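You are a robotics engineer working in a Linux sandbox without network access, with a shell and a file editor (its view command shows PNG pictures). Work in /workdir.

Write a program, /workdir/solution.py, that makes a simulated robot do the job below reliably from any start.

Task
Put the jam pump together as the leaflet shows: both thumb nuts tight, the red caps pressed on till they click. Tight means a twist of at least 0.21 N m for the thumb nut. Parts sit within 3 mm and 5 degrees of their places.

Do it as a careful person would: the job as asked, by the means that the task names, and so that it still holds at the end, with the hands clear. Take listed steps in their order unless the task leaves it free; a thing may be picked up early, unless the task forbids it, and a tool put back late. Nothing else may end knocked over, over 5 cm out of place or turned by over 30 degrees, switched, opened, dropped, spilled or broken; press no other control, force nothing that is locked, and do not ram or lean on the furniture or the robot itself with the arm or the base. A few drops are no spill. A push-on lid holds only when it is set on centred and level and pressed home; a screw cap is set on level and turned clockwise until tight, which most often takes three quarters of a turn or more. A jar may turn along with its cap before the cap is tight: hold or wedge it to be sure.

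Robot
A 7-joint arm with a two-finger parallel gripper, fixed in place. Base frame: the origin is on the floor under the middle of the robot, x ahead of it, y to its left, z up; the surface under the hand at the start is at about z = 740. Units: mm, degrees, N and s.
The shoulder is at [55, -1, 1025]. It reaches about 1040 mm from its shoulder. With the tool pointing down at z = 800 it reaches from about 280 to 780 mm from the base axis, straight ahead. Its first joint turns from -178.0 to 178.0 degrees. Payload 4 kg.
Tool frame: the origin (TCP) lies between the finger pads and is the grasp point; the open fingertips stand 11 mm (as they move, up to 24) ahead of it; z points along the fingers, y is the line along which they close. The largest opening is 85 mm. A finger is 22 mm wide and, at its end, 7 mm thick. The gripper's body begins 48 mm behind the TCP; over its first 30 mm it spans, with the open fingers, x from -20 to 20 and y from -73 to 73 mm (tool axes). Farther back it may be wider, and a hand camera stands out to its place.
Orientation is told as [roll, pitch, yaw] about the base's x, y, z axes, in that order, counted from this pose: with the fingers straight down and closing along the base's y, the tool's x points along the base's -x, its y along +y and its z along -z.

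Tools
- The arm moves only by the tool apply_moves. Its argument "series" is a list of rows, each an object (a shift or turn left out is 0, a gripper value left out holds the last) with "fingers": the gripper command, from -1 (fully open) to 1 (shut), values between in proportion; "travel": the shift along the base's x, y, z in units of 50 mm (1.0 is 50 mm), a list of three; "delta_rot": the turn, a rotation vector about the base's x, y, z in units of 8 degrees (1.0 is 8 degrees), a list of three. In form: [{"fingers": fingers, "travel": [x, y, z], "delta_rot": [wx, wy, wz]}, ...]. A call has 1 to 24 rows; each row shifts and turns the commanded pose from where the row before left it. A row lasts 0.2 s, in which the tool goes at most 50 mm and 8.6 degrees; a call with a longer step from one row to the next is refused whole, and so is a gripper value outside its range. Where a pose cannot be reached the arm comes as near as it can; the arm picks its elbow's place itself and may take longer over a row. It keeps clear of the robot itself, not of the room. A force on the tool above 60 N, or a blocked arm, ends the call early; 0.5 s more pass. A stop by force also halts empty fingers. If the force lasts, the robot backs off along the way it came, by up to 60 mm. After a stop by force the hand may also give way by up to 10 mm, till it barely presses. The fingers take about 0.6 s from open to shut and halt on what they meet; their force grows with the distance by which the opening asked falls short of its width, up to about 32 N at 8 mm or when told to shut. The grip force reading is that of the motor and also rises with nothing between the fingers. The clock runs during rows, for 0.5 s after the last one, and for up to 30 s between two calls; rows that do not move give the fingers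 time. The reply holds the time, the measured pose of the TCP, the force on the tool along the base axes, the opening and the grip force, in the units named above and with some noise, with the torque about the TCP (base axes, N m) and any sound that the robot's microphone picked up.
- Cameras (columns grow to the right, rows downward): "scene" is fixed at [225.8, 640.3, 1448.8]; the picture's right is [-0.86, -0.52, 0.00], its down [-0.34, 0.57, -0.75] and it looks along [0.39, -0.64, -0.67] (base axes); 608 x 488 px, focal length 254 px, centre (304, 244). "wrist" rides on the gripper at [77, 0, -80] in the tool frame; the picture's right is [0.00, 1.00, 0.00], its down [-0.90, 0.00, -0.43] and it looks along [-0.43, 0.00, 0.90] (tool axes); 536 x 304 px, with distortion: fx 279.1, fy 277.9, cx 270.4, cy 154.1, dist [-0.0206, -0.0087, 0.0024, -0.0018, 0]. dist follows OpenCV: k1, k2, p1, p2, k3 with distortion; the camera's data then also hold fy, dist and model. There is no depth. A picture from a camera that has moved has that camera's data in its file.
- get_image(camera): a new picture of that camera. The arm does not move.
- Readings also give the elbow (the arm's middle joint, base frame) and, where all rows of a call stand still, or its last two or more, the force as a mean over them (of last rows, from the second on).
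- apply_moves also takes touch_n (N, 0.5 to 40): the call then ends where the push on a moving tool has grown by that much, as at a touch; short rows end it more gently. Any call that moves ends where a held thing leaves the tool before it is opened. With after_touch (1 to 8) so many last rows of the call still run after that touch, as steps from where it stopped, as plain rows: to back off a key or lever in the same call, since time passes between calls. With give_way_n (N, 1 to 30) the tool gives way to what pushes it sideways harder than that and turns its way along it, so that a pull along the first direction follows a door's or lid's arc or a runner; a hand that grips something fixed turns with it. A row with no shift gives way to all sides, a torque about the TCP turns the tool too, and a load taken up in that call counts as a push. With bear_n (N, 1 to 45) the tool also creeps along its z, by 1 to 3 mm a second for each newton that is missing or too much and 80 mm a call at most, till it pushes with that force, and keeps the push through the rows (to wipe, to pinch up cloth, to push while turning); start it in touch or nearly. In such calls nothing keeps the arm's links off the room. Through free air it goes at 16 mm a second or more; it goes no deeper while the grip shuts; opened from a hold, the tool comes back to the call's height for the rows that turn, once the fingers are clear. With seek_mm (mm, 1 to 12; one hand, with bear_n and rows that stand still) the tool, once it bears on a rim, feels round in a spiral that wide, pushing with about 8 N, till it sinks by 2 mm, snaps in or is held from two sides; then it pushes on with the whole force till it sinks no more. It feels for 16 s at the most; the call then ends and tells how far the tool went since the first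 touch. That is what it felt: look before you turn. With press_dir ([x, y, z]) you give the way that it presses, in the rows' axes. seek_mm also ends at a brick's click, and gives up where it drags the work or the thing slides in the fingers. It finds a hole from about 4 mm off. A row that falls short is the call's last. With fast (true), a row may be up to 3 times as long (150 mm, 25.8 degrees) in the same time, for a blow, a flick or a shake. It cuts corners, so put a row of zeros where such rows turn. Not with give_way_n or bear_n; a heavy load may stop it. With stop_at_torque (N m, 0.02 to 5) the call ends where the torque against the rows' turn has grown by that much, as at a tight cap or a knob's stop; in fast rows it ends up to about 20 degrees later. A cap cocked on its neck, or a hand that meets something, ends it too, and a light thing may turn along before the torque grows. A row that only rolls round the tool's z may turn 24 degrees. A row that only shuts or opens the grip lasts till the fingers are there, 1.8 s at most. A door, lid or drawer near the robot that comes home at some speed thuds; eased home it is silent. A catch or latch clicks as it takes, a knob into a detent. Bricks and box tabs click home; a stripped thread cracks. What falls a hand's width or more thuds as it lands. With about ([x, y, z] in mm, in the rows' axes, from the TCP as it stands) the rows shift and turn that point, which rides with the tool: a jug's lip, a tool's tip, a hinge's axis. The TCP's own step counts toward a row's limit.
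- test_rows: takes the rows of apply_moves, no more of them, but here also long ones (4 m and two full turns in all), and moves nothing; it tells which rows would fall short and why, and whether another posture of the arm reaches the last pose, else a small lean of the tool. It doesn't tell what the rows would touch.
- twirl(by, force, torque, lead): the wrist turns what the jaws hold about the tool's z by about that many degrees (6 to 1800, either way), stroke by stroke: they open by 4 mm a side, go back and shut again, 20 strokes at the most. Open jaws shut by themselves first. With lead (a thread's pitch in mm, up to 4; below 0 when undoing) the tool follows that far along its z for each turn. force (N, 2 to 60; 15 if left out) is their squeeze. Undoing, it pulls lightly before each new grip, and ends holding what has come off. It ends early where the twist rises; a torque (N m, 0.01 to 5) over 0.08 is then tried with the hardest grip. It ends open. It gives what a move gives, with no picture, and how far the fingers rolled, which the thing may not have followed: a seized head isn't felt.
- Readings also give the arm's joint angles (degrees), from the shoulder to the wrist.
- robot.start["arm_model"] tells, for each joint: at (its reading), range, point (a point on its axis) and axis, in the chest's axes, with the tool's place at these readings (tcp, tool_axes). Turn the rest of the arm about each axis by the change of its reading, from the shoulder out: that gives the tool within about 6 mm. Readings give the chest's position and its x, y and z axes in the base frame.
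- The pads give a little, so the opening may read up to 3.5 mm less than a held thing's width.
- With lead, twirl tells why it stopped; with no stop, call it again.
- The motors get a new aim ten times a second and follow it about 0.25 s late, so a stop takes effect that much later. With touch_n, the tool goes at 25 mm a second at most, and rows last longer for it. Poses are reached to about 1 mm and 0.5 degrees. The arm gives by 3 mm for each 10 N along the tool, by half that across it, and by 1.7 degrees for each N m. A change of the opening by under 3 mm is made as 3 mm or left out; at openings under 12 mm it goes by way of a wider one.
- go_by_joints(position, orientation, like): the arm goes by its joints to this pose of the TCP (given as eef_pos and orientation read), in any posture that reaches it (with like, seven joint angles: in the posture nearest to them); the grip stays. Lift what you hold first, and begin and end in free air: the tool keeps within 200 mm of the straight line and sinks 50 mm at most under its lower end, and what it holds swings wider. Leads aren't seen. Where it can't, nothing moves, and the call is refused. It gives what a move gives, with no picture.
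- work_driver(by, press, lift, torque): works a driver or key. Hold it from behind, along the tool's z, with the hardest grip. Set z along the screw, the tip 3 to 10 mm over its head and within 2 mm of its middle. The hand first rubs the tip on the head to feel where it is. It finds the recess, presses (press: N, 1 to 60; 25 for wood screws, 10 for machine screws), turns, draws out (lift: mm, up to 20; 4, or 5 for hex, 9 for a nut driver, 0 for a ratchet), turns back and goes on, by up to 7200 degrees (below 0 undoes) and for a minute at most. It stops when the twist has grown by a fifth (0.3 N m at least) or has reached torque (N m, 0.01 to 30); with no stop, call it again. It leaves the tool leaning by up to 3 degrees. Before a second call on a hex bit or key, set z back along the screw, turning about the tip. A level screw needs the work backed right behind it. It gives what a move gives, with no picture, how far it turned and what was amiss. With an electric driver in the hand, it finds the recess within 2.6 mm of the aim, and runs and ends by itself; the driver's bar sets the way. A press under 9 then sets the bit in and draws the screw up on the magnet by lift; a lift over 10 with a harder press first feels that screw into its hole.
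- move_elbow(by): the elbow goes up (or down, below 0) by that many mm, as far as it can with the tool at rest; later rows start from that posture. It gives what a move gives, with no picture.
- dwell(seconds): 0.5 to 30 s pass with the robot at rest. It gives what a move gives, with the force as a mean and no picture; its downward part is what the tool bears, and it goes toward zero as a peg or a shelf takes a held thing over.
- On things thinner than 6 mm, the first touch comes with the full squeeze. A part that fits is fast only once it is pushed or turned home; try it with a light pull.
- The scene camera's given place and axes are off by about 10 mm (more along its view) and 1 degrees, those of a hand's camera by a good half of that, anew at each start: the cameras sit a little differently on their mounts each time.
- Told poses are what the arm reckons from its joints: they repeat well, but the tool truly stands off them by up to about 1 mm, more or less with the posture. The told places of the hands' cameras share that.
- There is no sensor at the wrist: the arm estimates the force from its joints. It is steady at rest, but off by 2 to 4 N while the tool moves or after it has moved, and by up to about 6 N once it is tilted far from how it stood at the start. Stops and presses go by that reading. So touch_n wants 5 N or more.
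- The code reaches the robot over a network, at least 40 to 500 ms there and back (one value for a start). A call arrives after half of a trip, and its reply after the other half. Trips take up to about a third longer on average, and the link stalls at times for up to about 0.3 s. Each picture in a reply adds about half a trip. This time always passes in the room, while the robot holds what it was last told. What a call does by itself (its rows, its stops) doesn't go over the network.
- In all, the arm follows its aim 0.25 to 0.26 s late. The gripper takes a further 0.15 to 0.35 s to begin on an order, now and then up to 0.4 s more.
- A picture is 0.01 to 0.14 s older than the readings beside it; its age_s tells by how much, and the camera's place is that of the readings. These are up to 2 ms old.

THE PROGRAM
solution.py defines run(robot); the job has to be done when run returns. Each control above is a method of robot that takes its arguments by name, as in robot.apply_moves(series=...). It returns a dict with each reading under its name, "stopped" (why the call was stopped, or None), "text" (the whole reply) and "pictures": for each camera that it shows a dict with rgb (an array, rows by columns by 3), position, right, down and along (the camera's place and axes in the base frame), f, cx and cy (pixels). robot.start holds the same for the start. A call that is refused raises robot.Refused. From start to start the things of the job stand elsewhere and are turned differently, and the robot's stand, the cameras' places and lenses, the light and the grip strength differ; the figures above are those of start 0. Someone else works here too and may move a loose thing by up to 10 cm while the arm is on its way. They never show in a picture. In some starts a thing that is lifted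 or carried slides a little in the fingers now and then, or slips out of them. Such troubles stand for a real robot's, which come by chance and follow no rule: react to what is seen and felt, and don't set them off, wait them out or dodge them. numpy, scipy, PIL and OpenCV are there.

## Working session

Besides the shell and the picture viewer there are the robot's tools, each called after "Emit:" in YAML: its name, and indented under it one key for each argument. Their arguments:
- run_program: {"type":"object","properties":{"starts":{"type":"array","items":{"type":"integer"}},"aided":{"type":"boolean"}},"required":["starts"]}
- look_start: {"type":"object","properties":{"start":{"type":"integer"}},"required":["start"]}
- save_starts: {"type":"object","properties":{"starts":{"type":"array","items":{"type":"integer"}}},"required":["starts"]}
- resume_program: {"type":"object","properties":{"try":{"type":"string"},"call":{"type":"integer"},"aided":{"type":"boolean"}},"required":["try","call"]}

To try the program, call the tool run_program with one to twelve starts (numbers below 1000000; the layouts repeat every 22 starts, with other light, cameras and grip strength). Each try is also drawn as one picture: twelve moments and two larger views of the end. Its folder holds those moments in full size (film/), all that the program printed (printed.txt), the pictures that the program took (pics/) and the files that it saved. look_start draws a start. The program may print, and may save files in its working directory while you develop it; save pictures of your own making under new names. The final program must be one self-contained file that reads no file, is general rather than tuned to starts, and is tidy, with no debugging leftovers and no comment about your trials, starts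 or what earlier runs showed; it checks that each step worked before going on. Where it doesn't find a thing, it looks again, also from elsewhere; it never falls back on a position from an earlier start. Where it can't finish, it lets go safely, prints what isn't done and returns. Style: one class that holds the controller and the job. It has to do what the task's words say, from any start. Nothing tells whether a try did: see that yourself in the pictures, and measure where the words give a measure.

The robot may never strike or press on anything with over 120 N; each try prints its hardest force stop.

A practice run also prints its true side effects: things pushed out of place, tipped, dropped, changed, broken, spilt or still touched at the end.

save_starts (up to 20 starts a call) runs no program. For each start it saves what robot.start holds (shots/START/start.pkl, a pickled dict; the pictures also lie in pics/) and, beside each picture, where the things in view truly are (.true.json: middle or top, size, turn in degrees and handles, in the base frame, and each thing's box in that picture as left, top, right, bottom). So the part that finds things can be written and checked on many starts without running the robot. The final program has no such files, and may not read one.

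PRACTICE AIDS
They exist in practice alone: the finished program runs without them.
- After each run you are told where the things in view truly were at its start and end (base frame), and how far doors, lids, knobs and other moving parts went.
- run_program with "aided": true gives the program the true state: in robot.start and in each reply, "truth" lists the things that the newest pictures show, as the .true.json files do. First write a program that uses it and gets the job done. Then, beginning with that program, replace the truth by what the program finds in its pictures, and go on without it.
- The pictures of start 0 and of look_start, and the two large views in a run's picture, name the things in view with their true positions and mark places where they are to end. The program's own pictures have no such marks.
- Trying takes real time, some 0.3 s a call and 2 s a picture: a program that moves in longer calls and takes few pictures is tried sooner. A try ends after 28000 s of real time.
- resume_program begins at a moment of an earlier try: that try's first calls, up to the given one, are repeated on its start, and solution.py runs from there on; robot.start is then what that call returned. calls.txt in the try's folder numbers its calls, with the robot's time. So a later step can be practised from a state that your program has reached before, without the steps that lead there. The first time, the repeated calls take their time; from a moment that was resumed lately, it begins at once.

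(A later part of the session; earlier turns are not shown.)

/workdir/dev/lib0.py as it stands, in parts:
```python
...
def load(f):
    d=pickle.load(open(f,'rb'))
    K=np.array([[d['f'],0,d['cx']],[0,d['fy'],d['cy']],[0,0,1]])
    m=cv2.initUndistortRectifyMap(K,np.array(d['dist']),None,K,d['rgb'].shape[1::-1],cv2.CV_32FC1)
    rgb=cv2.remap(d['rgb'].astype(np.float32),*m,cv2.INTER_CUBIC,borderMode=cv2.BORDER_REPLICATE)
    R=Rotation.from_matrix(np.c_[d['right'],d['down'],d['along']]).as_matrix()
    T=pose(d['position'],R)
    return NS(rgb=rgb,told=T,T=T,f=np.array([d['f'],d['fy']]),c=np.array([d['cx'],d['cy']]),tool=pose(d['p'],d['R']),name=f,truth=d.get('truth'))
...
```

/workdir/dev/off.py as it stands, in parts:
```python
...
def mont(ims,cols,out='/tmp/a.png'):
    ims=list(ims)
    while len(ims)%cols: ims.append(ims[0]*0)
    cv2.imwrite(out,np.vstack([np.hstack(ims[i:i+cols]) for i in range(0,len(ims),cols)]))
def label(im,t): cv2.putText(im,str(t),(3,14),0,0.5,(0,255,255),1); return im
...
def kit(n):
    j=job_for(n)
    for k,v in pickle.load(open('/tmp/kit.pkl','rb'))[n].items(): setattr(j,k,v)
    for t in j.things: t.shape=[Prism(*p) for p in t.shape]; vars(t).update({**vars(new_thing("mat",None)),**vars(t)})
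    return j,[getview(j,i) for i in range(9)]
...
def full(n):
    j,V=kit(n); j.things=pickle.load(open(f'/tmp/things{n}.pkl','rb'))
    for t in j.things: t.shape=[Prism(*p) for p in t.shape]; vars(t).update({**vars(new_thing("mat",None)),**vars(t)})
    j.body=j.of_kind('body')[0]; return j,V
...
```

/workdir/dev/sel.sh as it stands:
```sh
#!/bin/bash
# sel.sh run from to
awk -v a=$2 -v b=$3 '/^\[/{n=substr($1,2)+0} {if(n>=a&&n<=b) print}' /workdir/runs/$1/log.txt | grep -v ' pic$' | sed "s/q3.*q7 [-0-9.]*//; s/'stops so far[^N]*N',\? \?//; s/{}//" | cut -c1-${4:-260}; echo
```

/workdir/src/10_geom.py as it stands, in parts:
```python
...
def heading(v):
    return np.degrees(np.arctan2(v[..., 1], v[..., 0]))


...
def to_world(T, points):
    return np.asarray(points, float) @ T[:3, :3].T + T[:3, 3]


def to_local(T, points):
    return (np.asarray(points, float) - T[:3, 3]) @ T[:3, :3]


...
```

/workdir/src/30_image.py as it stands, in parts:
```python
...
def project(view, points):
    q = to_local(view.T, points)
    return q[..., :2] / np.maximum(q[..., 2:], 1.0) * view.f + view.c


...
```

View /tmp/a.png

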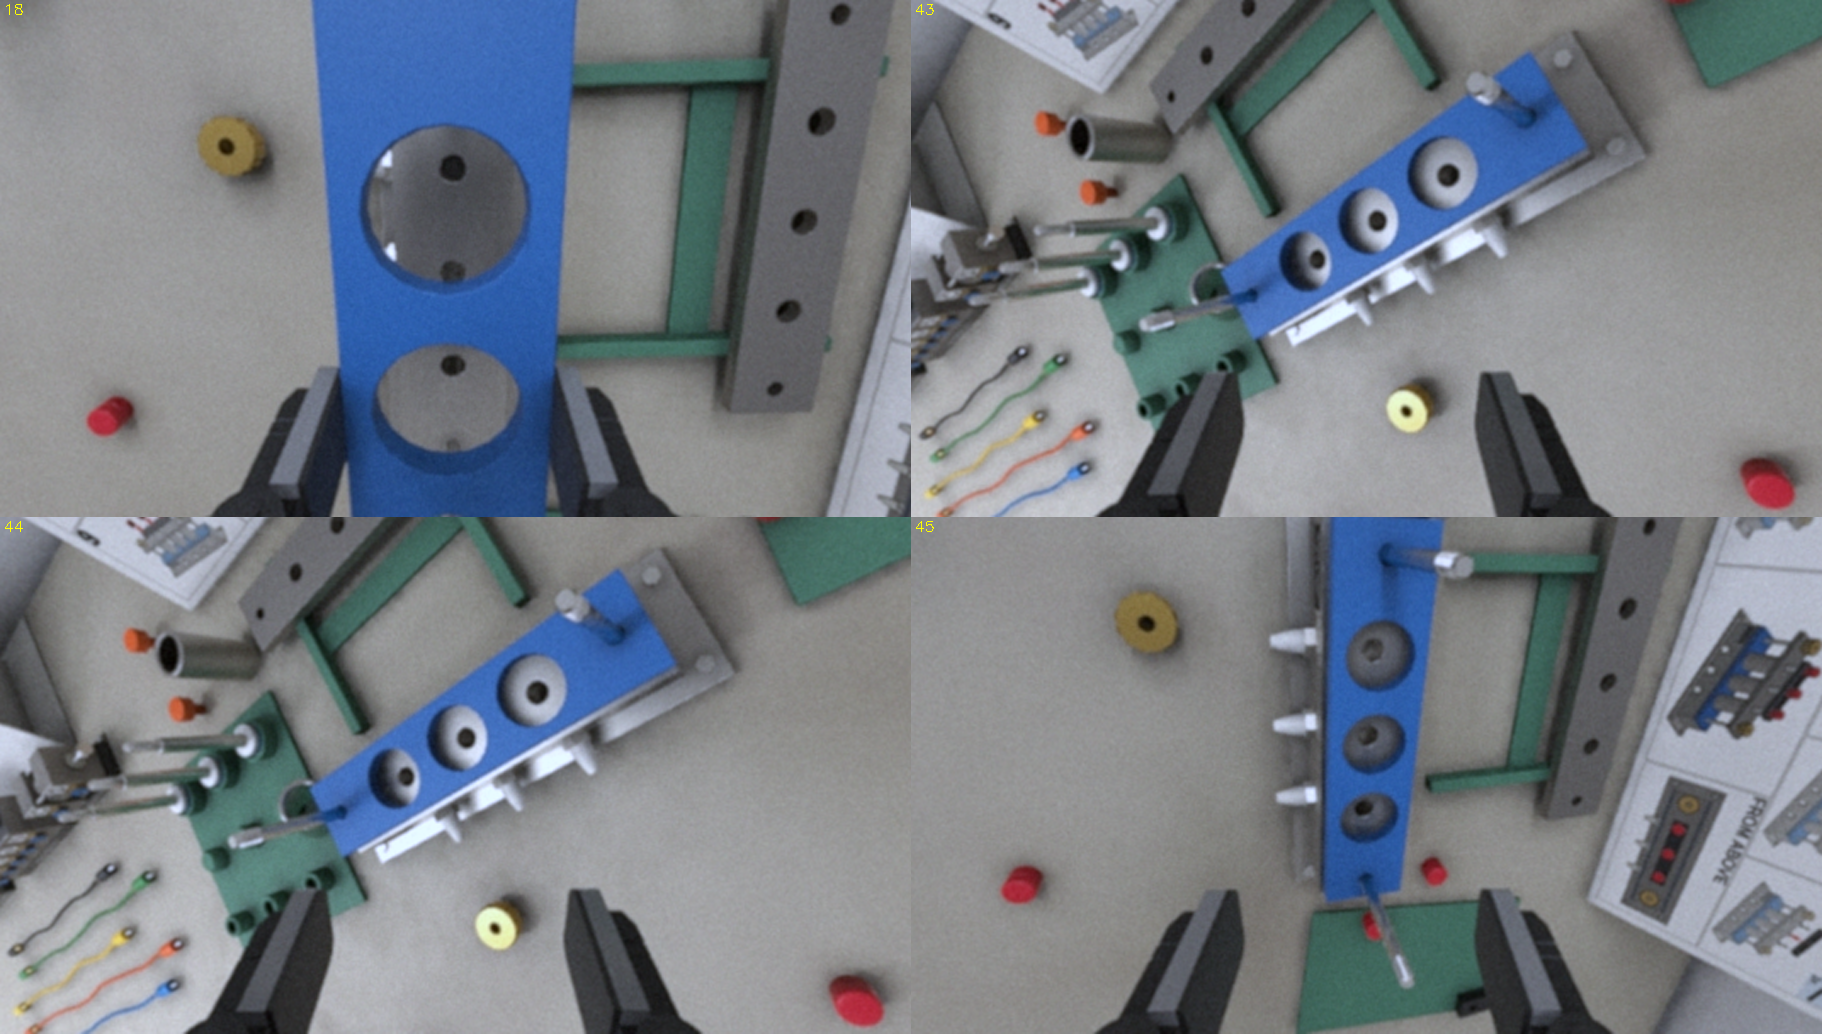

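```bash
cd /workdir; dev/sel.sh 016_start21 295 402 190 | sed 's/  */ /g; s/ T \[[^]]*\]//; s/apply//' | grep -v search | awk 'NR<22 || NR>44' | cut -c1-170
```

```text
[295 607s p91] .  4 {'touch_n': 8.0} [769.1, 7.0, 771.5] [0.1, 0.0, -92.6] F [ 0.8 -3.4 -0.3] gap 67.9 0.1 
[296 608s p91] .  1 [769.2, 7.0, 772.2] [0.2, 0.1, -92.6] F [ 0.71 -3.37 -0.26] gap 67.9 0.1 
[297 610s p91] .  1 [769.1, 7.0, 772.0] [0.1, 0.1, -92.6] F [ 0.7 -3.6 -0.08] gap 48.0 22.7 
[298 610s p92] GRIP 0 d [-0.45 0.11 0. ] rot [0. 0. 0.] q [0.17] ERR [ 0.24 -0.45 0.06] tilt 0 yaw -93.0
[299 613s p92] .  3 {'touch_n': 20} [769.1, 6.4, 796.9] [0.2, 0.1, -92.5] F [-0.7 -3.3 -2.6] gap 48.0 22.5 
[300 616s p92] .  11 [574.3, -0.1, 943.0] [0.1, 0.2, -89.8] F [ 1.3 -3.9 -3.1] gap 48.0 23.1 
[301 616s p93] GRIP 3 d [-0.03 0.05 0.01] rot [-0. -0.18 0. ] q [0.16] ERR [0.47 0.49 1.05] tilt 0 yaw -90.0
[302 619s p93] .  1 [574.7, -0.1, 932.4] [0.0, 0.2, -89.8] F [-0.6 -1.5 -3.7] gap 48.0 22.9 
[303 620s p93] .  1 [574.9, -0.0, 933.8] [0.0, 0.3, -90.3] F [-0.4 -2.5 -4.8] gap 48.0 22.4 
[304 621s p93] .  1 [574.8, -0.3, 932.8] [0.0, 0.3, -89.8] F [ 0.1 -1.6 -3.8] gap 48.0 22.6 
[305 622s p93] .  1 [575.2, 1.4, 933.0] [0.0, 0.3, -89.8] F [-0.3 -1.3 -4. ] gap 48.0 23.2 
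[306 625s p93] .  6 {'touch_n': 8.0} [574.8, 0.3, 904.6] [0.1, 0.3, -89.9] F [ 0.6 -3.1 -2.8] gap 48.0 22.9 {'stopped in row 4': "TOUCH"}
[307 627s p93] .  3 {'touch_n': 8.0} [575.0, 1.8, 883.8] [0.2, 0.2, -89.9] F [ 1.6 -2. -2.9] gap 48.0 23.2 {'stopped in row 3': "TOUCH"}
[308 628s p93] .  1 {'touch_n': 8.0} [575.1, 1.7, 883.8] [0.2, 0.2, -89.9] F [ 1.2 -2.8 -2.3] gap 48.0 23.1 {'stopped in row 1': "TOUCH"}
[308 628s p93] LEFT 8.8 of 58.0
[309 630s p93] .  1 {'touch_n': 16} [575.2, 1.7, 883.7] [0.5, 0.2, -89.9] F [-2. -2.4 11.9] gap 48.0 22.4 
[309 630s p93] LEFT 8.7 of 8.8
[310 632s p93] .  4 [574.8, 0.7, 933.0] [0.2, 0.2, -89.9] F [ 0.6 -3.5 -1.8] gap 48.0 22.6 
[311 633s p93] .  2 [575.4, -0.3, 943.0] [0.2, 0.2, -89.9] F [-0.7 -2.4 -2.9] gap 48.0 22.9 
[312 633s p94] GRIP 3 d [-0. -0.1 -0.56] rot [-0. -0.08 -0. ] q [0.17] ERR [0.51 0.28 0.61] tilt 0 yaw -90.0
[313 635s p94] .  1 [574.5, -1.8, 932.6] [0.0, 0.6, -89.9] F [-1.5 -3.2 -2.7] gap 48.0 22.7 
[333 664s p96] GRIP 3 d [ 0.12 0.02 -0.21] rot [ 0. 3.13 -0. ] q [0.16] ERR [-0.14 -0.12 0.85] tilt 3 yaw -90.0
[334 666s p96] .  1 [573.2, -0.1, 932.1] [0.2, -2.3, -89.7] F [ 0.5 -4.3 -0.6] gap 48.0 22.3 
[335 667s p96] .  1 [573.3, 1.5, 930.7] [0.1, -2.3, -90.2] F [ 0.5 -5. -1.9] gap 48.0 23.1 
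[336 668s p96] .  1 [573.1, 1.4, 932.4] [0.2, -2.3, -90.2] F [ 0.6 -5.5 -1.6] gap 48.0 22.6 
[337 671s p96] .  6 {'touch_n': 8.0} [573.6, 2.0, 897.4] [0.3, -2.5, -90.7] F [ 1.5 -2. -3.6] gap 48.0 22.9 {'stopped in row 5': "TOUCH"}
[338 673s p96] .  3 {'touch_n': 8.0} [573.7, 2.0, 897.3] [0.6, -2.5, -90.5] F [ 0.4 -2.4 -1.8] gap 48.0 22.3 {'stopped in row 2': "TOUCH"}
[338 673s p96] LEFT 22.9 of 58.0
[339 675s p96] .  3 {'touch_n': 16} [574.3, 1.4, 881.9] [0.3, -2.0, -90.0] F [-2.1 -2.3 12.2] gap 48.0 22.9 
[339 675s p96] LEFT 7.5 of 22.9
[340 677s p96] .  4 [575.0, 1.2, 936.4] [0.6, -2.4, -90.1] F [ 0. -1.2 -0.6] gap 0.0 18.1 {'stopped in row 4': 'the held thing left the tool; the commanded p
[340 677s p96] TROUBLE the part slipped out of the fingers
[340 677s p96] ATTEMPT clamp plate
[341 678s p96] .  3 [571.7, 36.4, 994.0] [-0.3, 0.9, -90.2] F [ 1.4 -3. -1.7] gap 0.0 18.3 
[343 681s p97] .  4 [489.3, -63.9, 987.7] [20.1, 9.1, -86.6] F [-0.3 -1.9 -0.3] gap 0.0 18.4 
[345 684s p98] .  8 [527.8, -123.9, 973.1] [-15.8, 23.5, -139.5] F [-1.3 -2.5 -1.2] gap 0.0 18.6 
[347 718s p99] .  9 [482.3, -55.0, 1024.7] [-30.3, 25.3, 152.8] F [ 0.3 -1.6 -0.5] gap 0.0 19.2 
[349 723s p100] .  16 [520.5, 31.5, 1046.5] [13.4, -3.5, -87.9] F [-1.6 -3.3 -0.4] gap 0.0 18.8 
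[350 723s p101] INSPECT True clamp p [568.71 1.72 870.92] ax11.4 h86.3 q0.38f ERR [-0.29 -0.28 -0.08] tilt 11 yaw -94.0
[350 723s p101] PLAN clamp plate 0s cost 1.0 grip [-0. 0. 18.24] pitch 0 drop 1 span 48 q [ 6. 32. 0. 96. 13. 47. 72.]
[351 729s p101] .  4 [562.0, 10.3, 922.5] [7.4, -8.5, -93.6] F [-0.6 -2.1 0.7] gap 67.9 0.0 
[352 729s p102] SEEN [0.5 0. 0. ] ERR [-0.29 -0.28 -0.08] tilt 11 yaw -94.0
[353 732s p102] .  5 {'touch_n': 8.0} [566.9, 3.8, 882.8] [7.4, -8.5, -93.6] F [ 0. -1.3 0.1] gap 67.9 0.1 
[354 733s p102] .  1 [567.0, 4.0, 883.7] [7.5, -8.5, -93.6] F [-0.1 -1.37 -0.04] gap 67.9 0.1 
[355 736s p102] .  1 [567.1, 4.0, 883.6] [7.4, -8.5, -93.6] F [ 0.08 -1.59 0.01] gap 48.0 22.3 
[356 736s p103] GRIP 0 d [-0.25 0.15 0.04] rot [-0. -0.06 -0. ] q [0.03] ERR [ 0.79 -0.55 -0.07] tilt 10 yaw -94.0
[357 738s p103] .  3 {'touch_n': 20} [566.3, 4.8, 887.9] [7.2, -8.7, -94.1] F [ 1.4 0.3 -9.1] gap 48.0 23.1 {'stopped in row 3': "TOUCH"}
[358 740s p103] .  3 {'touch_n': 20} [566.5, 4.5, 890.7] [7.2, -8.5, -93.9] F [ 1.7 -0.8 -8.2] gap 48.0 22.6 {'stopped in row 3': "TOUCH"}
[359 742s p103] .  2 {'touch_n': 20} [566.7, 4.4, 892.3] [7.2, -8.6, -93.8] F [ 0.5 -2. -9.6] gap 48.0 22.9 {'stopped in row 2': "TOUCH"}
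[360 744s p103] .  2 {'touch_n': 20} [566.2, 4.3, 894.9] [7.2, -8.4, -93.8] F [ -0.8 -2.4 -10.2] gap 48.0 22.8 {'stopped in row 2': "TOUCH"}
[361 746s p103] .  2 {'touch_n': 20} [566.1, 5.2, 898.6] [6.5, -8.6, -93.8] F [ -0.1 0. -27.3] gap 48.0 22.8 
[361 746s p103] LEFT 10.0 of 25.0
[362 748s p103] .  3 [576.5, -0.2, 956.4] [1.1, 0.1, -90.1] F [ 0.2 -2.4 -0.8] gap 0.0 16.4 {'stopped in row 3': 'the held thing left the tool; the commanded 
[362 748s p103] TROUBLE the part slipped out of the fingers
[362 748s p103] ATTEMPT clamp plate
[363 749s p103] .  3 [573.9, 34.6, 994.5] [0.1, 1.2, -90.1] F [ 0.5 -1.7 0.5] gap 0.0 16.7 
[365 752s p104] .  4 [490.5, -65.2, 987.6] [20.4, 9.2, -86.8] F [-1.4 -2.6 -2. ] gap 0.0 16.5 
[367 755s p105] .  8 [529.2, -124.2, 973.0] [-15.2, 23.7, -139.3] F [ 0.5 -3.9 0.3] gap 0.0 16.8 
[369 788s p106] .  9 [483.6, -55.3, 1023.0] [-29.9, 25.3, 152.8] F [-2.2 -2.2 -1.7] gap 0.0 16.8 
[371 793s p107] .  16 [522.3, 30.5, 1045.5] [13.6, -3.4, -87.7] F [-0.6 -1.6 -0.5] gap 0.0 16.4 
[372 793s p108] INSPECT True clamp p [569.31 1.63 871.14] ax11.6 h86.4 q0.41f ERR [ 0.31 -0.37 0.14] tilt 11 yaw -94.0
[372 793s p108] PLAN clamp plate 0s cost 1.0 grip [-0. 0. 18.24] pitch 0 drop 1 span 48 q [ 6. 32. 0. 96. 13. 46. 72.]
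[373 799s p108] .  4 [562.2, 10.2, 922.8] [7.9, -8.4, -93.7] F [ 0.5 -1.1 -0.3] gap 67.9 0.1 
[374 799s p109] SEEN [0. 0. 0.] ERR [ 0.31 -0.37 0.14] tilt 11 yaw -94.0
[375 803s p109] .  4 {'touch_n': 8.0} [567.3, 3.7, 883.4] [7.9, -8.4, -93.6] F [-0.3 -2.5 -0.3] gap 67.9 0.2 
[376 804s p109] .  1 [567.2, 3.8, 883.8] [8.0, -8.4, -93.6] F [-0.05 -2.66 -0.07] gap 67.9 0.0 
[377 806s p109] .  1 [567.3, 3.7, 883.8] [7.9, -8.4, -93.6] F [ 0.31 -2.87 -0.02] gap 48.0 22.6 
[378 806s p110] GRIP 0 d [-0.13 0.07 0.02] rot [-0. -0.03 0. ] q [0.06] ERR [ 0.03 -0.52 0.1 ] tilt 11 yaw -94.0
[379 809s p110] .  3 {'touch_n': 20} [566.8, 4.2, 887.7] [7.4, -8.5, -93.9] F [-0.3 -1.7 -9. ] gap 48.0 22.8 {'stopped in row 3': "TOUCH"}
[380 811s p110] .  3 {'touch_n': 20} [566.5, 3.9, 890.4] [7.6, -8.5, -93.9] F [ 1.1 -0.8 -9.9] gap 48.0 23.8 {'stopped in row 3': "TOUCH"}
[381 813s p110] .  2 {'touch_n': 20} [566.7, 4.0, 893.3] [7.5, -8.3, -93.6] F [ 0.2 -0.7 -11.3] gap 48.0 23.0 {'stopped in row 2': "TOUCH"}
[382 814s p110] .  2 {'touch_n': 20} [565.9, 4.7, 898.3] [6.9, -8.2, -93.8] F [ 2.7 1.4 -28.4] gap 48.0 23.3 
[382 814s p110] LEFT 10.5 of 25.0
[383 816s p110] .  3 [577.5, -0.7, 958.3] [1.2, -0.4, -89.7] F [-0.1 -0.8 2.7] gap 18.3 3.0 {'stopped in row 3': 'the held thing left the tool; the commanded 
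[383 816s p110] TROUBLE the part slipped out of the fingers
[383 816s p110] ATTEMPT clamp plate
[384 818s p110] .  3 [575.1, 34.8, 994.3] [0.1, 1.2, -90.1] F [-0.2 -2.6 -0.7] gap 0.0 18.2 
[386 820s p111] .  4 [492.3, -66.0, 987.3] [20.2, 9.2, -86.8] F [-0.5 -1.1 0.4] gap 0.0 17.7 
[388 824s p112] .  8 [530.5, -124.9, 973.3] [-15.4, 23.6, -139.6] F [-0.5 -3.1 2.5] gap 0.0 18.1 
[390 857s p113] .  9 [480.4, -56.8, 1019.5] [-29.9, 25.5, 153.0] F [ 0.1 -1.6 -1.9] gap 0.0 17.9 
[392 862s p114] .  15 [550.7, 45.2, 1044.5] [7.2, -6.1, -103.9] F [-1.4 -1.4 1.3] gap 0.0 17.8 
[393 862s p115] INSPECT True clamp p [566.29 1.76 870.16] ax10.8 h84.6 q0.29f ERR [ 0.29 -0.24 -0.84] tilt 11 yaw -95.0
[393 862s p115] PLAN clamp plate 0s cost 1.0 grip [-0. 0. 18.24] pitch 0 drop 1 span 48 q [ 6. 32. 0. 96. 13. 47. 71.]
[394 868s p115] .  4 [559.7, 9.3, 922.3] [7.2, -8.0, -95.6] F [ 2.5 -5.2 -1.9] gap 68.2 0.2 
[395 868s p116] SEEN [ 0. -0.5 0. ] ERR [ 0.29 -0.24 -0.84] tilt 11 yaw -95.0
[396 872s p116] .  4 {'touch_n': 8.0} [564.1, 3.6, 882.8] [7.2, -8.0, -95.6] F [ 0.5 -1.6 1.1] gap 68.2 0.0 
[397 873s p116] .  1 [564.1, 3.6, 883.2] [7.2, -8.0, -95.6] F [ 0.51 -1.56 1.1 ] gap 68.2 0.1 
[398 875s p116] .  1 [564.6, 3.6, 883.2] [7.3, -7.9, -95.2] F [ 0.88 -1.62 1.47] gap 48.0 22.9 
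[399 875s p117] GRIP 0 d [ 0.07 0.12 -0.01] rot [ 0. 0.09 -0. ] q [0.04] ERR [ 0.26 -0.2 -0.84] tilt 11 yaw -95.0
[400 877s p117] .  3 {'touch_n': 20} [564.5, 3.3, 908.3] [7.3, -7.9, -95.2] F [ 0.2 -1.8 -2.6] gap 48.0 22.7 
[401 879s p117] .  3 [574.4, 0.1, 942.9] [0.3, 0.1, -89.8] F [-0.1 -1.4 -4. ] gap 48.0 22.7 
[402 879s p118] GRIP 3 d [-0.09 0.1 -0.84] rot [-0. -0.81 0. ] q [0.12] ERR [0.69 0.27 0.48] tilt 1 yaw -90.0
```

```bash
cd /workdir; dev/sel.sh 016_start18 658 716 260 | sed 's/  */ /g; s/ T \[[^]]*\]//; s/apply//' | grep -v search | cut -c1-200
```

```text
[658 1156s p139] .  3 [525.2, 49.0, 977.3] [-0.1, -0.2, -170.1] F [-1.3 0.2 1.4] gap 0.0 17.5 
[658 1156s p139] PRESS True
[658 1156s p139] ATTEMPT rod cap
[659 1159s p139] .  13 [435.2, -303.5, 821.8] [22.0, 2.7, -145.6] F [-2.3 1.2 0.5] gap 0.0 18.2 
[661 1164s p140] .  19 [438.0, -286.9, 817.7] [-22.1, 2.8, 70.3] F [-0.3 1. 1.3] gap 0.0 17.5 
[662 1164s p141] INSPECT True rod cap [ 463.29 -314.03 748.01] ax180.0 h180.0 q0.58L ERR [ 0.29 -0.03 0.01] tilt 180 yaw 158.0
[662 1164s p141] PLAN rod cap 0s None
[662 1164s p141] PLAN rod cap 0s None
[662 1164s p141] PLAN rod cap 0s cost 12.3 grip [-7.12 0. 18.03] pitch 150 drop 0 span 18 q [-56. 45. -0. 110. -65. 31. -50.]
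[663 1167s p141] .  9 [429.9, -323.6, 803.3] [0.1, -30.3, 15.0] F [0.6 1.8 1.1] gap 38.7 0.1 
[664 1167s p142] SEEN [0.5 0. 0. ] ERR [ 0.29 -0.03 0.01] tilt 180 yaw 158.0
[665 1170s p142] .  5 {'touch_n': 8.0} [449.3, -318.2, 768.7] [0.1, -30.2, 15.1] F [ 0.5 1.3 -0.8] gap 38.7 0.0 
[666 1171s p142] .  1 [449.4, -318.3, 768.8] [0.0, -30.2, 15.0] F [ 0.39 1.33 -0.74] gap 38.7 0.1 
[667 1172s p142] .  1 [449.4, -318.3, 768.8] [0.0, -30.3, 15.0] F [ 0.4 1.3 -0.7] gap 38.7 0.1 
[668 1172s p142] .  1 [448.5, -318.8, 767.9] [0.1, -30.3, 15.0] F [-0.2 0.3 0.7] gap 38.7 0.0 
[669 1174s p142] .  1 [448.4, -318.8, 768.0] [0.1, -30.3, 15.0] F [-0.11 0.4 0.79] gap 18.9 21.4 
[670 1174s p143] GRIP 0 d [-2.02 0.07 1.18] rot [ 0. -0. -0.] q [0.23] ERR [ 1.72 0.95 -0.98] tilt 179 yaw 159.0
[671 1176s p143] .  3 {'touch_n': 20} [448.3, -318.3, 793.2] [0.0, -30.2, 15.1] F [-0.4 1.7 -0.1] gap 18.9 22.7 
[672 1179s p143] .  16 [410.4, -336.5, 787.2] [-0.6, 59.6, 43.2] F [-1.7 -1.1 0.3] gap 18.9 21.8 
[673 1179s p144] GRIP 3 d [-1.25 0.04 1.62] rot [ 0. 1.91 -0. ] q [0.25] ERR [-0.57 -0.78 -3.45] tilt 90 yaw 135.0
[674 1181s p144] .  1 [410.4, -335.8, 777.4] [-0.5, 57.8, 43.3] F [ 0. -0.9 -1.1] gap 18.9 21.6 
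[675 1182s p144] .  3 {'touch_n': 6} [410.2, -336.0, 768.4] [-0.7, 57.5, 43.1] F [-1.5 -1. 0.1] gap 18.9 22.0 
[676 1183s p144] .  1 [410.2, -336.0, 768.2] [-0.6, 57.5, 43.1] F [-1.62 -0.98 0.29] gap 27.9 0.0 
[677 1184s p144] .  3 [434.4, -312.3, 790.4] [-0.7, 57.6, 43.1] F [-1.7 1. 1.2] gap 27.6 0.0 
[678 1186s p144] .  5 [433.8, -312.9, 1001.0] [-0.7, 57.4, 43.1] F [-1.5 0.3 -1. ] gap 27.6 0.1 
[679 1192s p144] . go_by 0 [530.5, 0.6, 1079.6] [-0.2, 15.0, -179.9] F [-0.4 0.4 -0.3] gap 27.6 0.1 
[679 1192s p144] ATTEMPT rod cap
[680 1195s p144] .  12 [351.0, -331.0, 831.8] [23.5, -5.1, -164.1] F [ 0. 0.8 -0.4] gap 27.6 0.0 
[682 1200s p145] .  21 [387.2, -326.1, 821.2] [-14.1, -3.5, 43.0] F [0.9 0.8 0.8] gap 27.6 0.1 
[683 1200s p146] INSPECT True rod cap [ 398.99 -348.43 748.33] ax17.0 h149.7 q0.21f ERR [-0.01 0.57 -0.67] tilt 88 yaw 130.0
[683 1200s p146] PLAN rod cap 0s cost 2.2 grip [ 1.43 0. 29.3 ] pitch -10 drop 2 span 18 q [-45. 41. -0. 106. 3. 26. -4.]
[684 1204s p146] .  13 [394.5, -342.8, 809.3] [1.3, 7.2, 133.8] F [-0.5 0. -1.2] gap 38.7 0.0 
[685 1204s p147] SEEN no ERR [-0.01 0.57 -0.67] tilt 88 yaw 130.0
[685 1204s p147] TROUBLE the part is no longer where it was
[685 1204s p147] ATTEMPT rod cap
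[686 1207s p147] .  11 [362.1, -341.1, 837.8] [19.4, -9.8, -150.2] F [-1. -0.7 -0.3] gap 38.7 0.0 
[688 1212s p148] .  21 [381.6, -319.0, 819.3] [-19.7, 0.4, 55.9] F [-1.2 -1.2 0.9] gap 38.7 0.1 
[689 1212s p149] INSPECT True rod cap [ 398.84 -348.39 748.32] ax16.0 h149.4 q0.24f ERR [-0.16 0.61 -0.68] tilt 88 yaw 130.0
[689 1212s p149] PLAN rod cap 0s cost 3.6 grip [ 5.82 0. 26.93] pitch -20 drop 2 span 18 q [-46. 46. -0. 94. -1. 44. -15.]
[690 1216s p149] .  10 [398.9, -349.5, 808.5] [0.4, -3.8, 118.0] F [0. 0.5 0. ] gap 38.7 0.0 
[691 1216s p150] SEEN [ 0.5 -0.5 0. ] ERR [-0.16 0.61 -0.68] tilt 88 yaw 130.0
[692 1219s p150] .  4 {'touch_n': 8.0} [397.9, -346.1, 768.1] [0.3, -3.8, 117.9] F [-1.8 0.4 0.4] gap 38.7 0.0 
[693 1220s p150] .  1 [398.0, -346.3, 768.6] [0.3, -3.7, 117.9] F [-1.81 0.44 0.42] gap 38.7 0.0 
[694 1221s p150] .  1 [398.0, -346.3, 767.6] [0.3, -3.7, 117.9] F [-2.03 0.86 0.18] gap 17.1 21.8 
[695 1221s p151] GRIP 0 d [ 1.48 0.01 -0.3 ] rot [ 0. 2. -0.] q [-0.23] ERR [-1.49 3.63 -1.56] tilt 88 yaw 116.0
[696 1223s p151] .  3 {'touch_n': 20} [398.2, -347.0, 793.3] [0.3, -3.7, 117.9] F [-1. 1.9 -1.1] gap 17.1 21.7 
[697 1227s p151] .  16 [526.9, 0.1, 952.7] [-0.1, -21.6, 164.6] F [0.6 0.2 0.9] gap 17.1 21.9 
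[698 1227s p152] GRIP 3 d [ 3.33 0.09 -0.76] rot [ 0. 20. -0.] q [0.04] ERR [-3.11 0.6 -1.61] tilt 89 yaw 161.0
[698 1227s p152] TROUBLE the part has shifted too far in the fingers
[699 1231s p152] .  16 [395.7, -350.7, 791.0] [-0.1, -21.5, 118.1] F [ 0.8 0.8 -0.9] gap 17.1 21.3 
[700 1231s p153] GRIP 3 d [ 3.09 0.01 -0.53] rot [-0. 17.99 0. ] q [-0.13] ERR [-0.95 1.35 -3.2 ] tilt 89 yaw 115.0
[701 1233s p153] .  3 [397.8, -352.5, 784.0] [-0.1, -33.3, 118.5] F [-0.3 2.8 -0.4] gap 17.1 21.9 {'the forearm leant on something, up to 80 N': '', 'stops so far': 1, 'stopped in row 3': 'the arm was
[702 1234s p153] .  3 {'touch_n': 6} [398.5, -353.2, 776.8] [-0.1, -33.1, 118.5] F [-0.2 1.1 -1.9] gap 17.1 21.6 {'the forearm leant on something, up to 15 N': '', 'stops so far': 1}
[703 1235s p153] .  1 [397.8, -353.0, 775.8] [-0.1, -33.2, 118.6] F [ 0.58 1.79 -0.49] gap 26.4 0.1 {'the forearm leant on something, up to 6 N': '', 'stops so far': 1}
[704 1236s p153] .  2 [398.0, -349.1, 779.4] [-0.2, -34.1, 118.8] F [1.1 1.8 0.1] gap 26.4 0.1 {'the forearm leant on something, up to 78 N': '', 'hardest press of base, trunk or arm so far': '65 N', 
[704 1236s p153] ATTEMPT rod cap
[705 1237s p153] .  14 [396.5, -347.2, 802.6] [-0.1, -34.4, 118.7] F [1. 0.9 0.4] gap 26.4 0.2 {'the forearm leant on something, up to 47 N': '', 'hardest press of base, trunk or arm so far': '65 N', 
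[705 1237s p153] TROUBLE the arm stopped on its way: stopped in row 3: the arm was blocked; the commanded pose is now the measured one
[705 1237s p153] ATTEMPT rod cap
[706 1241s p153] .  14 [590.6, -364.4, 818.6] [-21.2, 1.9, 70.5] F [-0.7 -1. 0.2] gap 26.4 0.2 {'hardest press of base, trunk or arm so far': '65 N', 'stops so far': 3}
[708 1245s p154] .  16 [560.9, -357.6, 820.7] [28.1, 6.2, -175.7] F [-1.7 -0.4 1.8] gap 26.4 0.1 {'hardest press of base, trunk or arm so far': '65 N', 'stops so far': 3}
[709 1245s p155] INSPECT True rod cap [ 615.45 -390.87 748.01] ax0.0 h0.0 q0.38L ERR [-0.55 0.13 0.01] tilt 0 yaw -175.0
[709 1245s p155] PLAN rod cap 0s cost 1.9 grip [-0. 0. 27.43] pitch 0 drop 2 span 18 q [-35. 67. -0. 45. -0. 69. -55.]
[710 1249s p155] .  13 [614.8, -390.7, 806.4] [-0.1, 0.2, 89.8] F [-1.4 1.8 1.2] gap 38.4 0.1 {'hardest press of base, trunk or arm so far': '65 N', 'stops so far': 3}
[711 1249s p156] SEEN [0.5 0. 0. ] ERR [-0.55 0.13 0.01] tilt 0 yaw -175.0
[712 1252s p156] .  4 {'touch_n': 8.0} [615.2, -391.0, 766.1] [-0.1, 0.2, 89.9] F [-1. 0.6 0.1] gap 38.4 0.2 {'hardest press of base, trunk or arm so far': '65 N', 'stops so far': 3}
[713 1252s p156] .  1 [615.3, -391.1, 766.4] [-0.2, 0.2, 89.9] F [-1.02 0.58 0.06] gap 38.4 0.2 {'hardest press of base, trunk or arm so far': '65 N', 'stops so far': 3}
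[714 1254s p156] .  1 [615.8, -391.1, 765.8] [-0.1, 0.0, 90.0] F [-1.46 0.11 -0.29] gap 18.9 21.4 {'hardest press of base, trunk or arm so far': '65 N', 'stops so far': 3}
[715 1254s p157] GRIP 0 d [-1.02 0.07 0. ] rot [-0. -0. -0.] q [-0.06] ERR [-0.25 1.17 -0.99] tilt 1 yaw -175.0
[716 1256s p157] .  3 {'touch_n': 20} [615.9, -391.1, 791.1] [-0.1, 0.0, 90.0] F [ 0.6 0.1 -1.9] gap 18.9 21.2 {'hardest press of base, trunk or arm so far': '65 N', 'stops so far': 3}
```

```bash
cd /workdir; grep -E '^\[(699|701|704|705) ' runs/016_start18/log.txt | cut -c1-420; python3 - <<'EOF'
import pickle,cv2,numpy as np
s=pickle.load(open('/workdir/runs/016_start18/start.pkl','rb'))
P=s['pictures']['scene']; print(P['position'],P['along'])
cv2.imwrite('/tmp/a.png',cv2.resize(np.array(P['rgb'],np.uint8)[:,:,::-1],None,fx=2,fy=2,interpolation=cv2.INTER_CUBIC))
import sys; sys.argv=['']
exec(open('/workdir/dev/off.py').read())
d=pickle.load(open('/workdir/runs/016_start18/p153.pkl','rb')); print(d['reply']['joint angles'],d['reply']['elbow'])
EOF
ls runs/016_start18/film
```

```text
[699 1231s p152]   . apply 16  [395.7, -350.7, 791.0] [-0.1, -21.5, 118.1] F [ 0.8  0.8 -0.9] T [0.05, 0.36, 0.2] gap 17.1 21.3 q3 10.2 q7 -4.6 
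[701 1233s p153]   . apply 3  [397.8, -352.5, 784.0] [-0.1, -33.3, 118.5] F [-0.3  2.8 -0.4] T [-0.28, 0.14, 0.28] gap 17.1 21.9 q3 9.3 q7 -5.2 {'the forearm leant on something, up to 80 N': '', 'stops so far': 1, 'stopped in row 3': 'the arm was blocked; the commanded pose is now the measured one'}
[704 1236s p153]   . apply 2  [398.0, -349.1, 779.4] [-0.2, -34.1, 118.8] F [1.1 1.8 0.1] T [-0.22, 0.31, 0.27] gap 26.4 0.1 q3 9.1 q7 -5.2 {'the forearm leant on something, up to 78 N': '', 'hardest press of base, trunk or arm so far': '65 N', 'stops so far': 2, 'stopped in row 2': 'the arm was blocked (forearm on something outside); the commanded pose is now the measured one'}
[704 1236s p153] ATTEMPT rod cap
[705 1237s p153]   . apply 14  [396.5, -347.2, 802.6] [-0.1, -34.4, 118.7] F [1.  0.9 0.4] T [-0.17, 0.22, 0.35] gap 26.4 0.2 q3 9.2 q7 -5.5 {'the forearm leant on something, up to 47 N': '', 'hardest press of base, trunk or arm so far': '65 N', 'stops so far': 3, 'stopped in row 3': 'the arm was blocked; the commanded pose is now the measured one'}
[705 1237s p153] TROUBLE the arm stopped on its way: stopped in row 3: the arm was blocked; the commanded pose is now the measured one
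[705 1237s p153] ATTEMPT rod cap
[  55.9  638.7 1290.6] [ 0.39   -0.7437 -0.543 ]
[-27.3, 46.1, 16.0, 87.2, -32.4, 30.5, -47.0] [327.8, -145.1, 1314.9]
00_0s.png
01_80s.png
02_129s.png
03_161s.png
04_225s.png
05_320s.png
06_443s.png
07_617s.png
08_847s.png
09_995s.png
10_1167s.png
11_1350s.png
```

View /tmp/a.png

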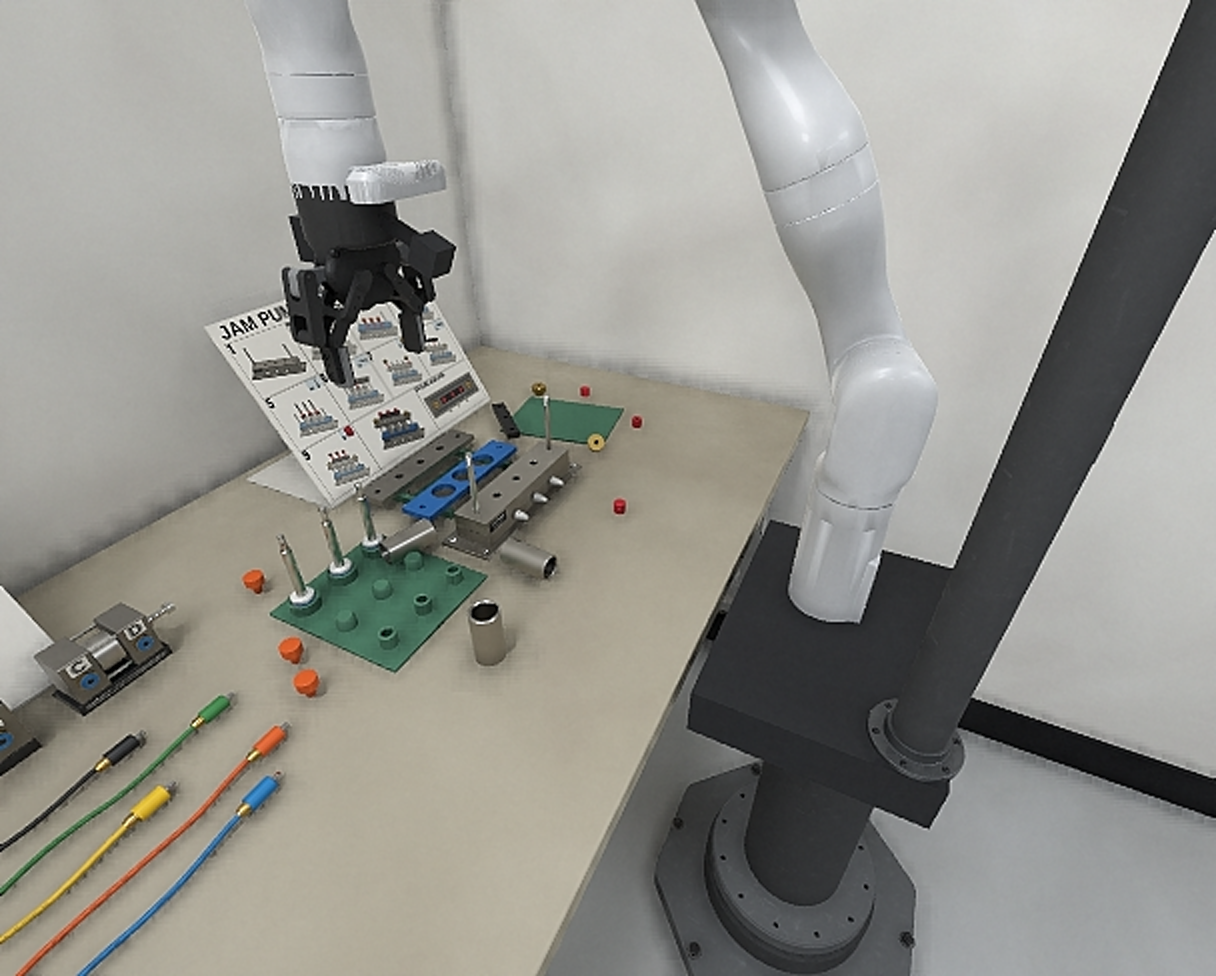

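```bash
cd /workdir; cat > /tmp/w.py <<'EOF'
exec(open('/workdir/dev/off.py').read())
ims=[]
for n in (0,1,4,7,15,18):
    j,V=kit(n)
    print(n,j.body.T[:3,3],heading(j.body.T[:3,0]))
    # top-down mosaic of the station frame
    us,vs=np.meshgrid(np.arange(-100,750,1.6),np.arange(560,-460,-1.6)); P=to_world(j.station,np.dstack([us,vs,0*us]))
    acc=np.zeros(us.shape+(3,)); best=np.full(us.shape,1e9)
    for v in V[:6]:
        px=project(v,P).astype(np.float32); ok=((px>2)&(px<v.size-3)).all(2)&(px[...,1]<215)&(to_local(v.T,P)[...,2]>1)
        d=norm(P-v.T[:3,3],axis=2)+1e9*~ok; m=d<best; acc[m]=cv2.remap(v.rgb,px,None,cv2.INTER_LINEAR)[m]; best[m]=d[m]
    im=np.clip(acc,0,255).astype(np.uint8)[:,:,::-1].copy()
    for u in (500,550,600): cv2.line(im,(int((u+100)/1.6),0),(int((u+100)/1.6),im.shape[0]),(255,0,255) if u==550 else (0,200,200),1)
    for w in (350,400,450): cv2.line(im,(0,int((560-w)/1.6)),(im.shape[1],int((560-w)/1.6)),(255,0,255) if w==400 else (0,200,200),1)
    ims.append(label(im,n))
mont(ims,3)
EOF
python3 /tmp/w.py
```

```text
0 [ 406.28 -405.6   740.87] -134.9131589666622
1 [ 573.95 -200.63  740.7 ] -90.01892110258547
4 [524.24  49.9  740.84] -90.03707455201823
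7 [ 476.84 -335.07  741.03] -134.9263069106177
15 [ 370.64 -441.48  739.9 ] -134.9750452699733
18 [524.75   0.67 739.89] -89.96438583600309
```

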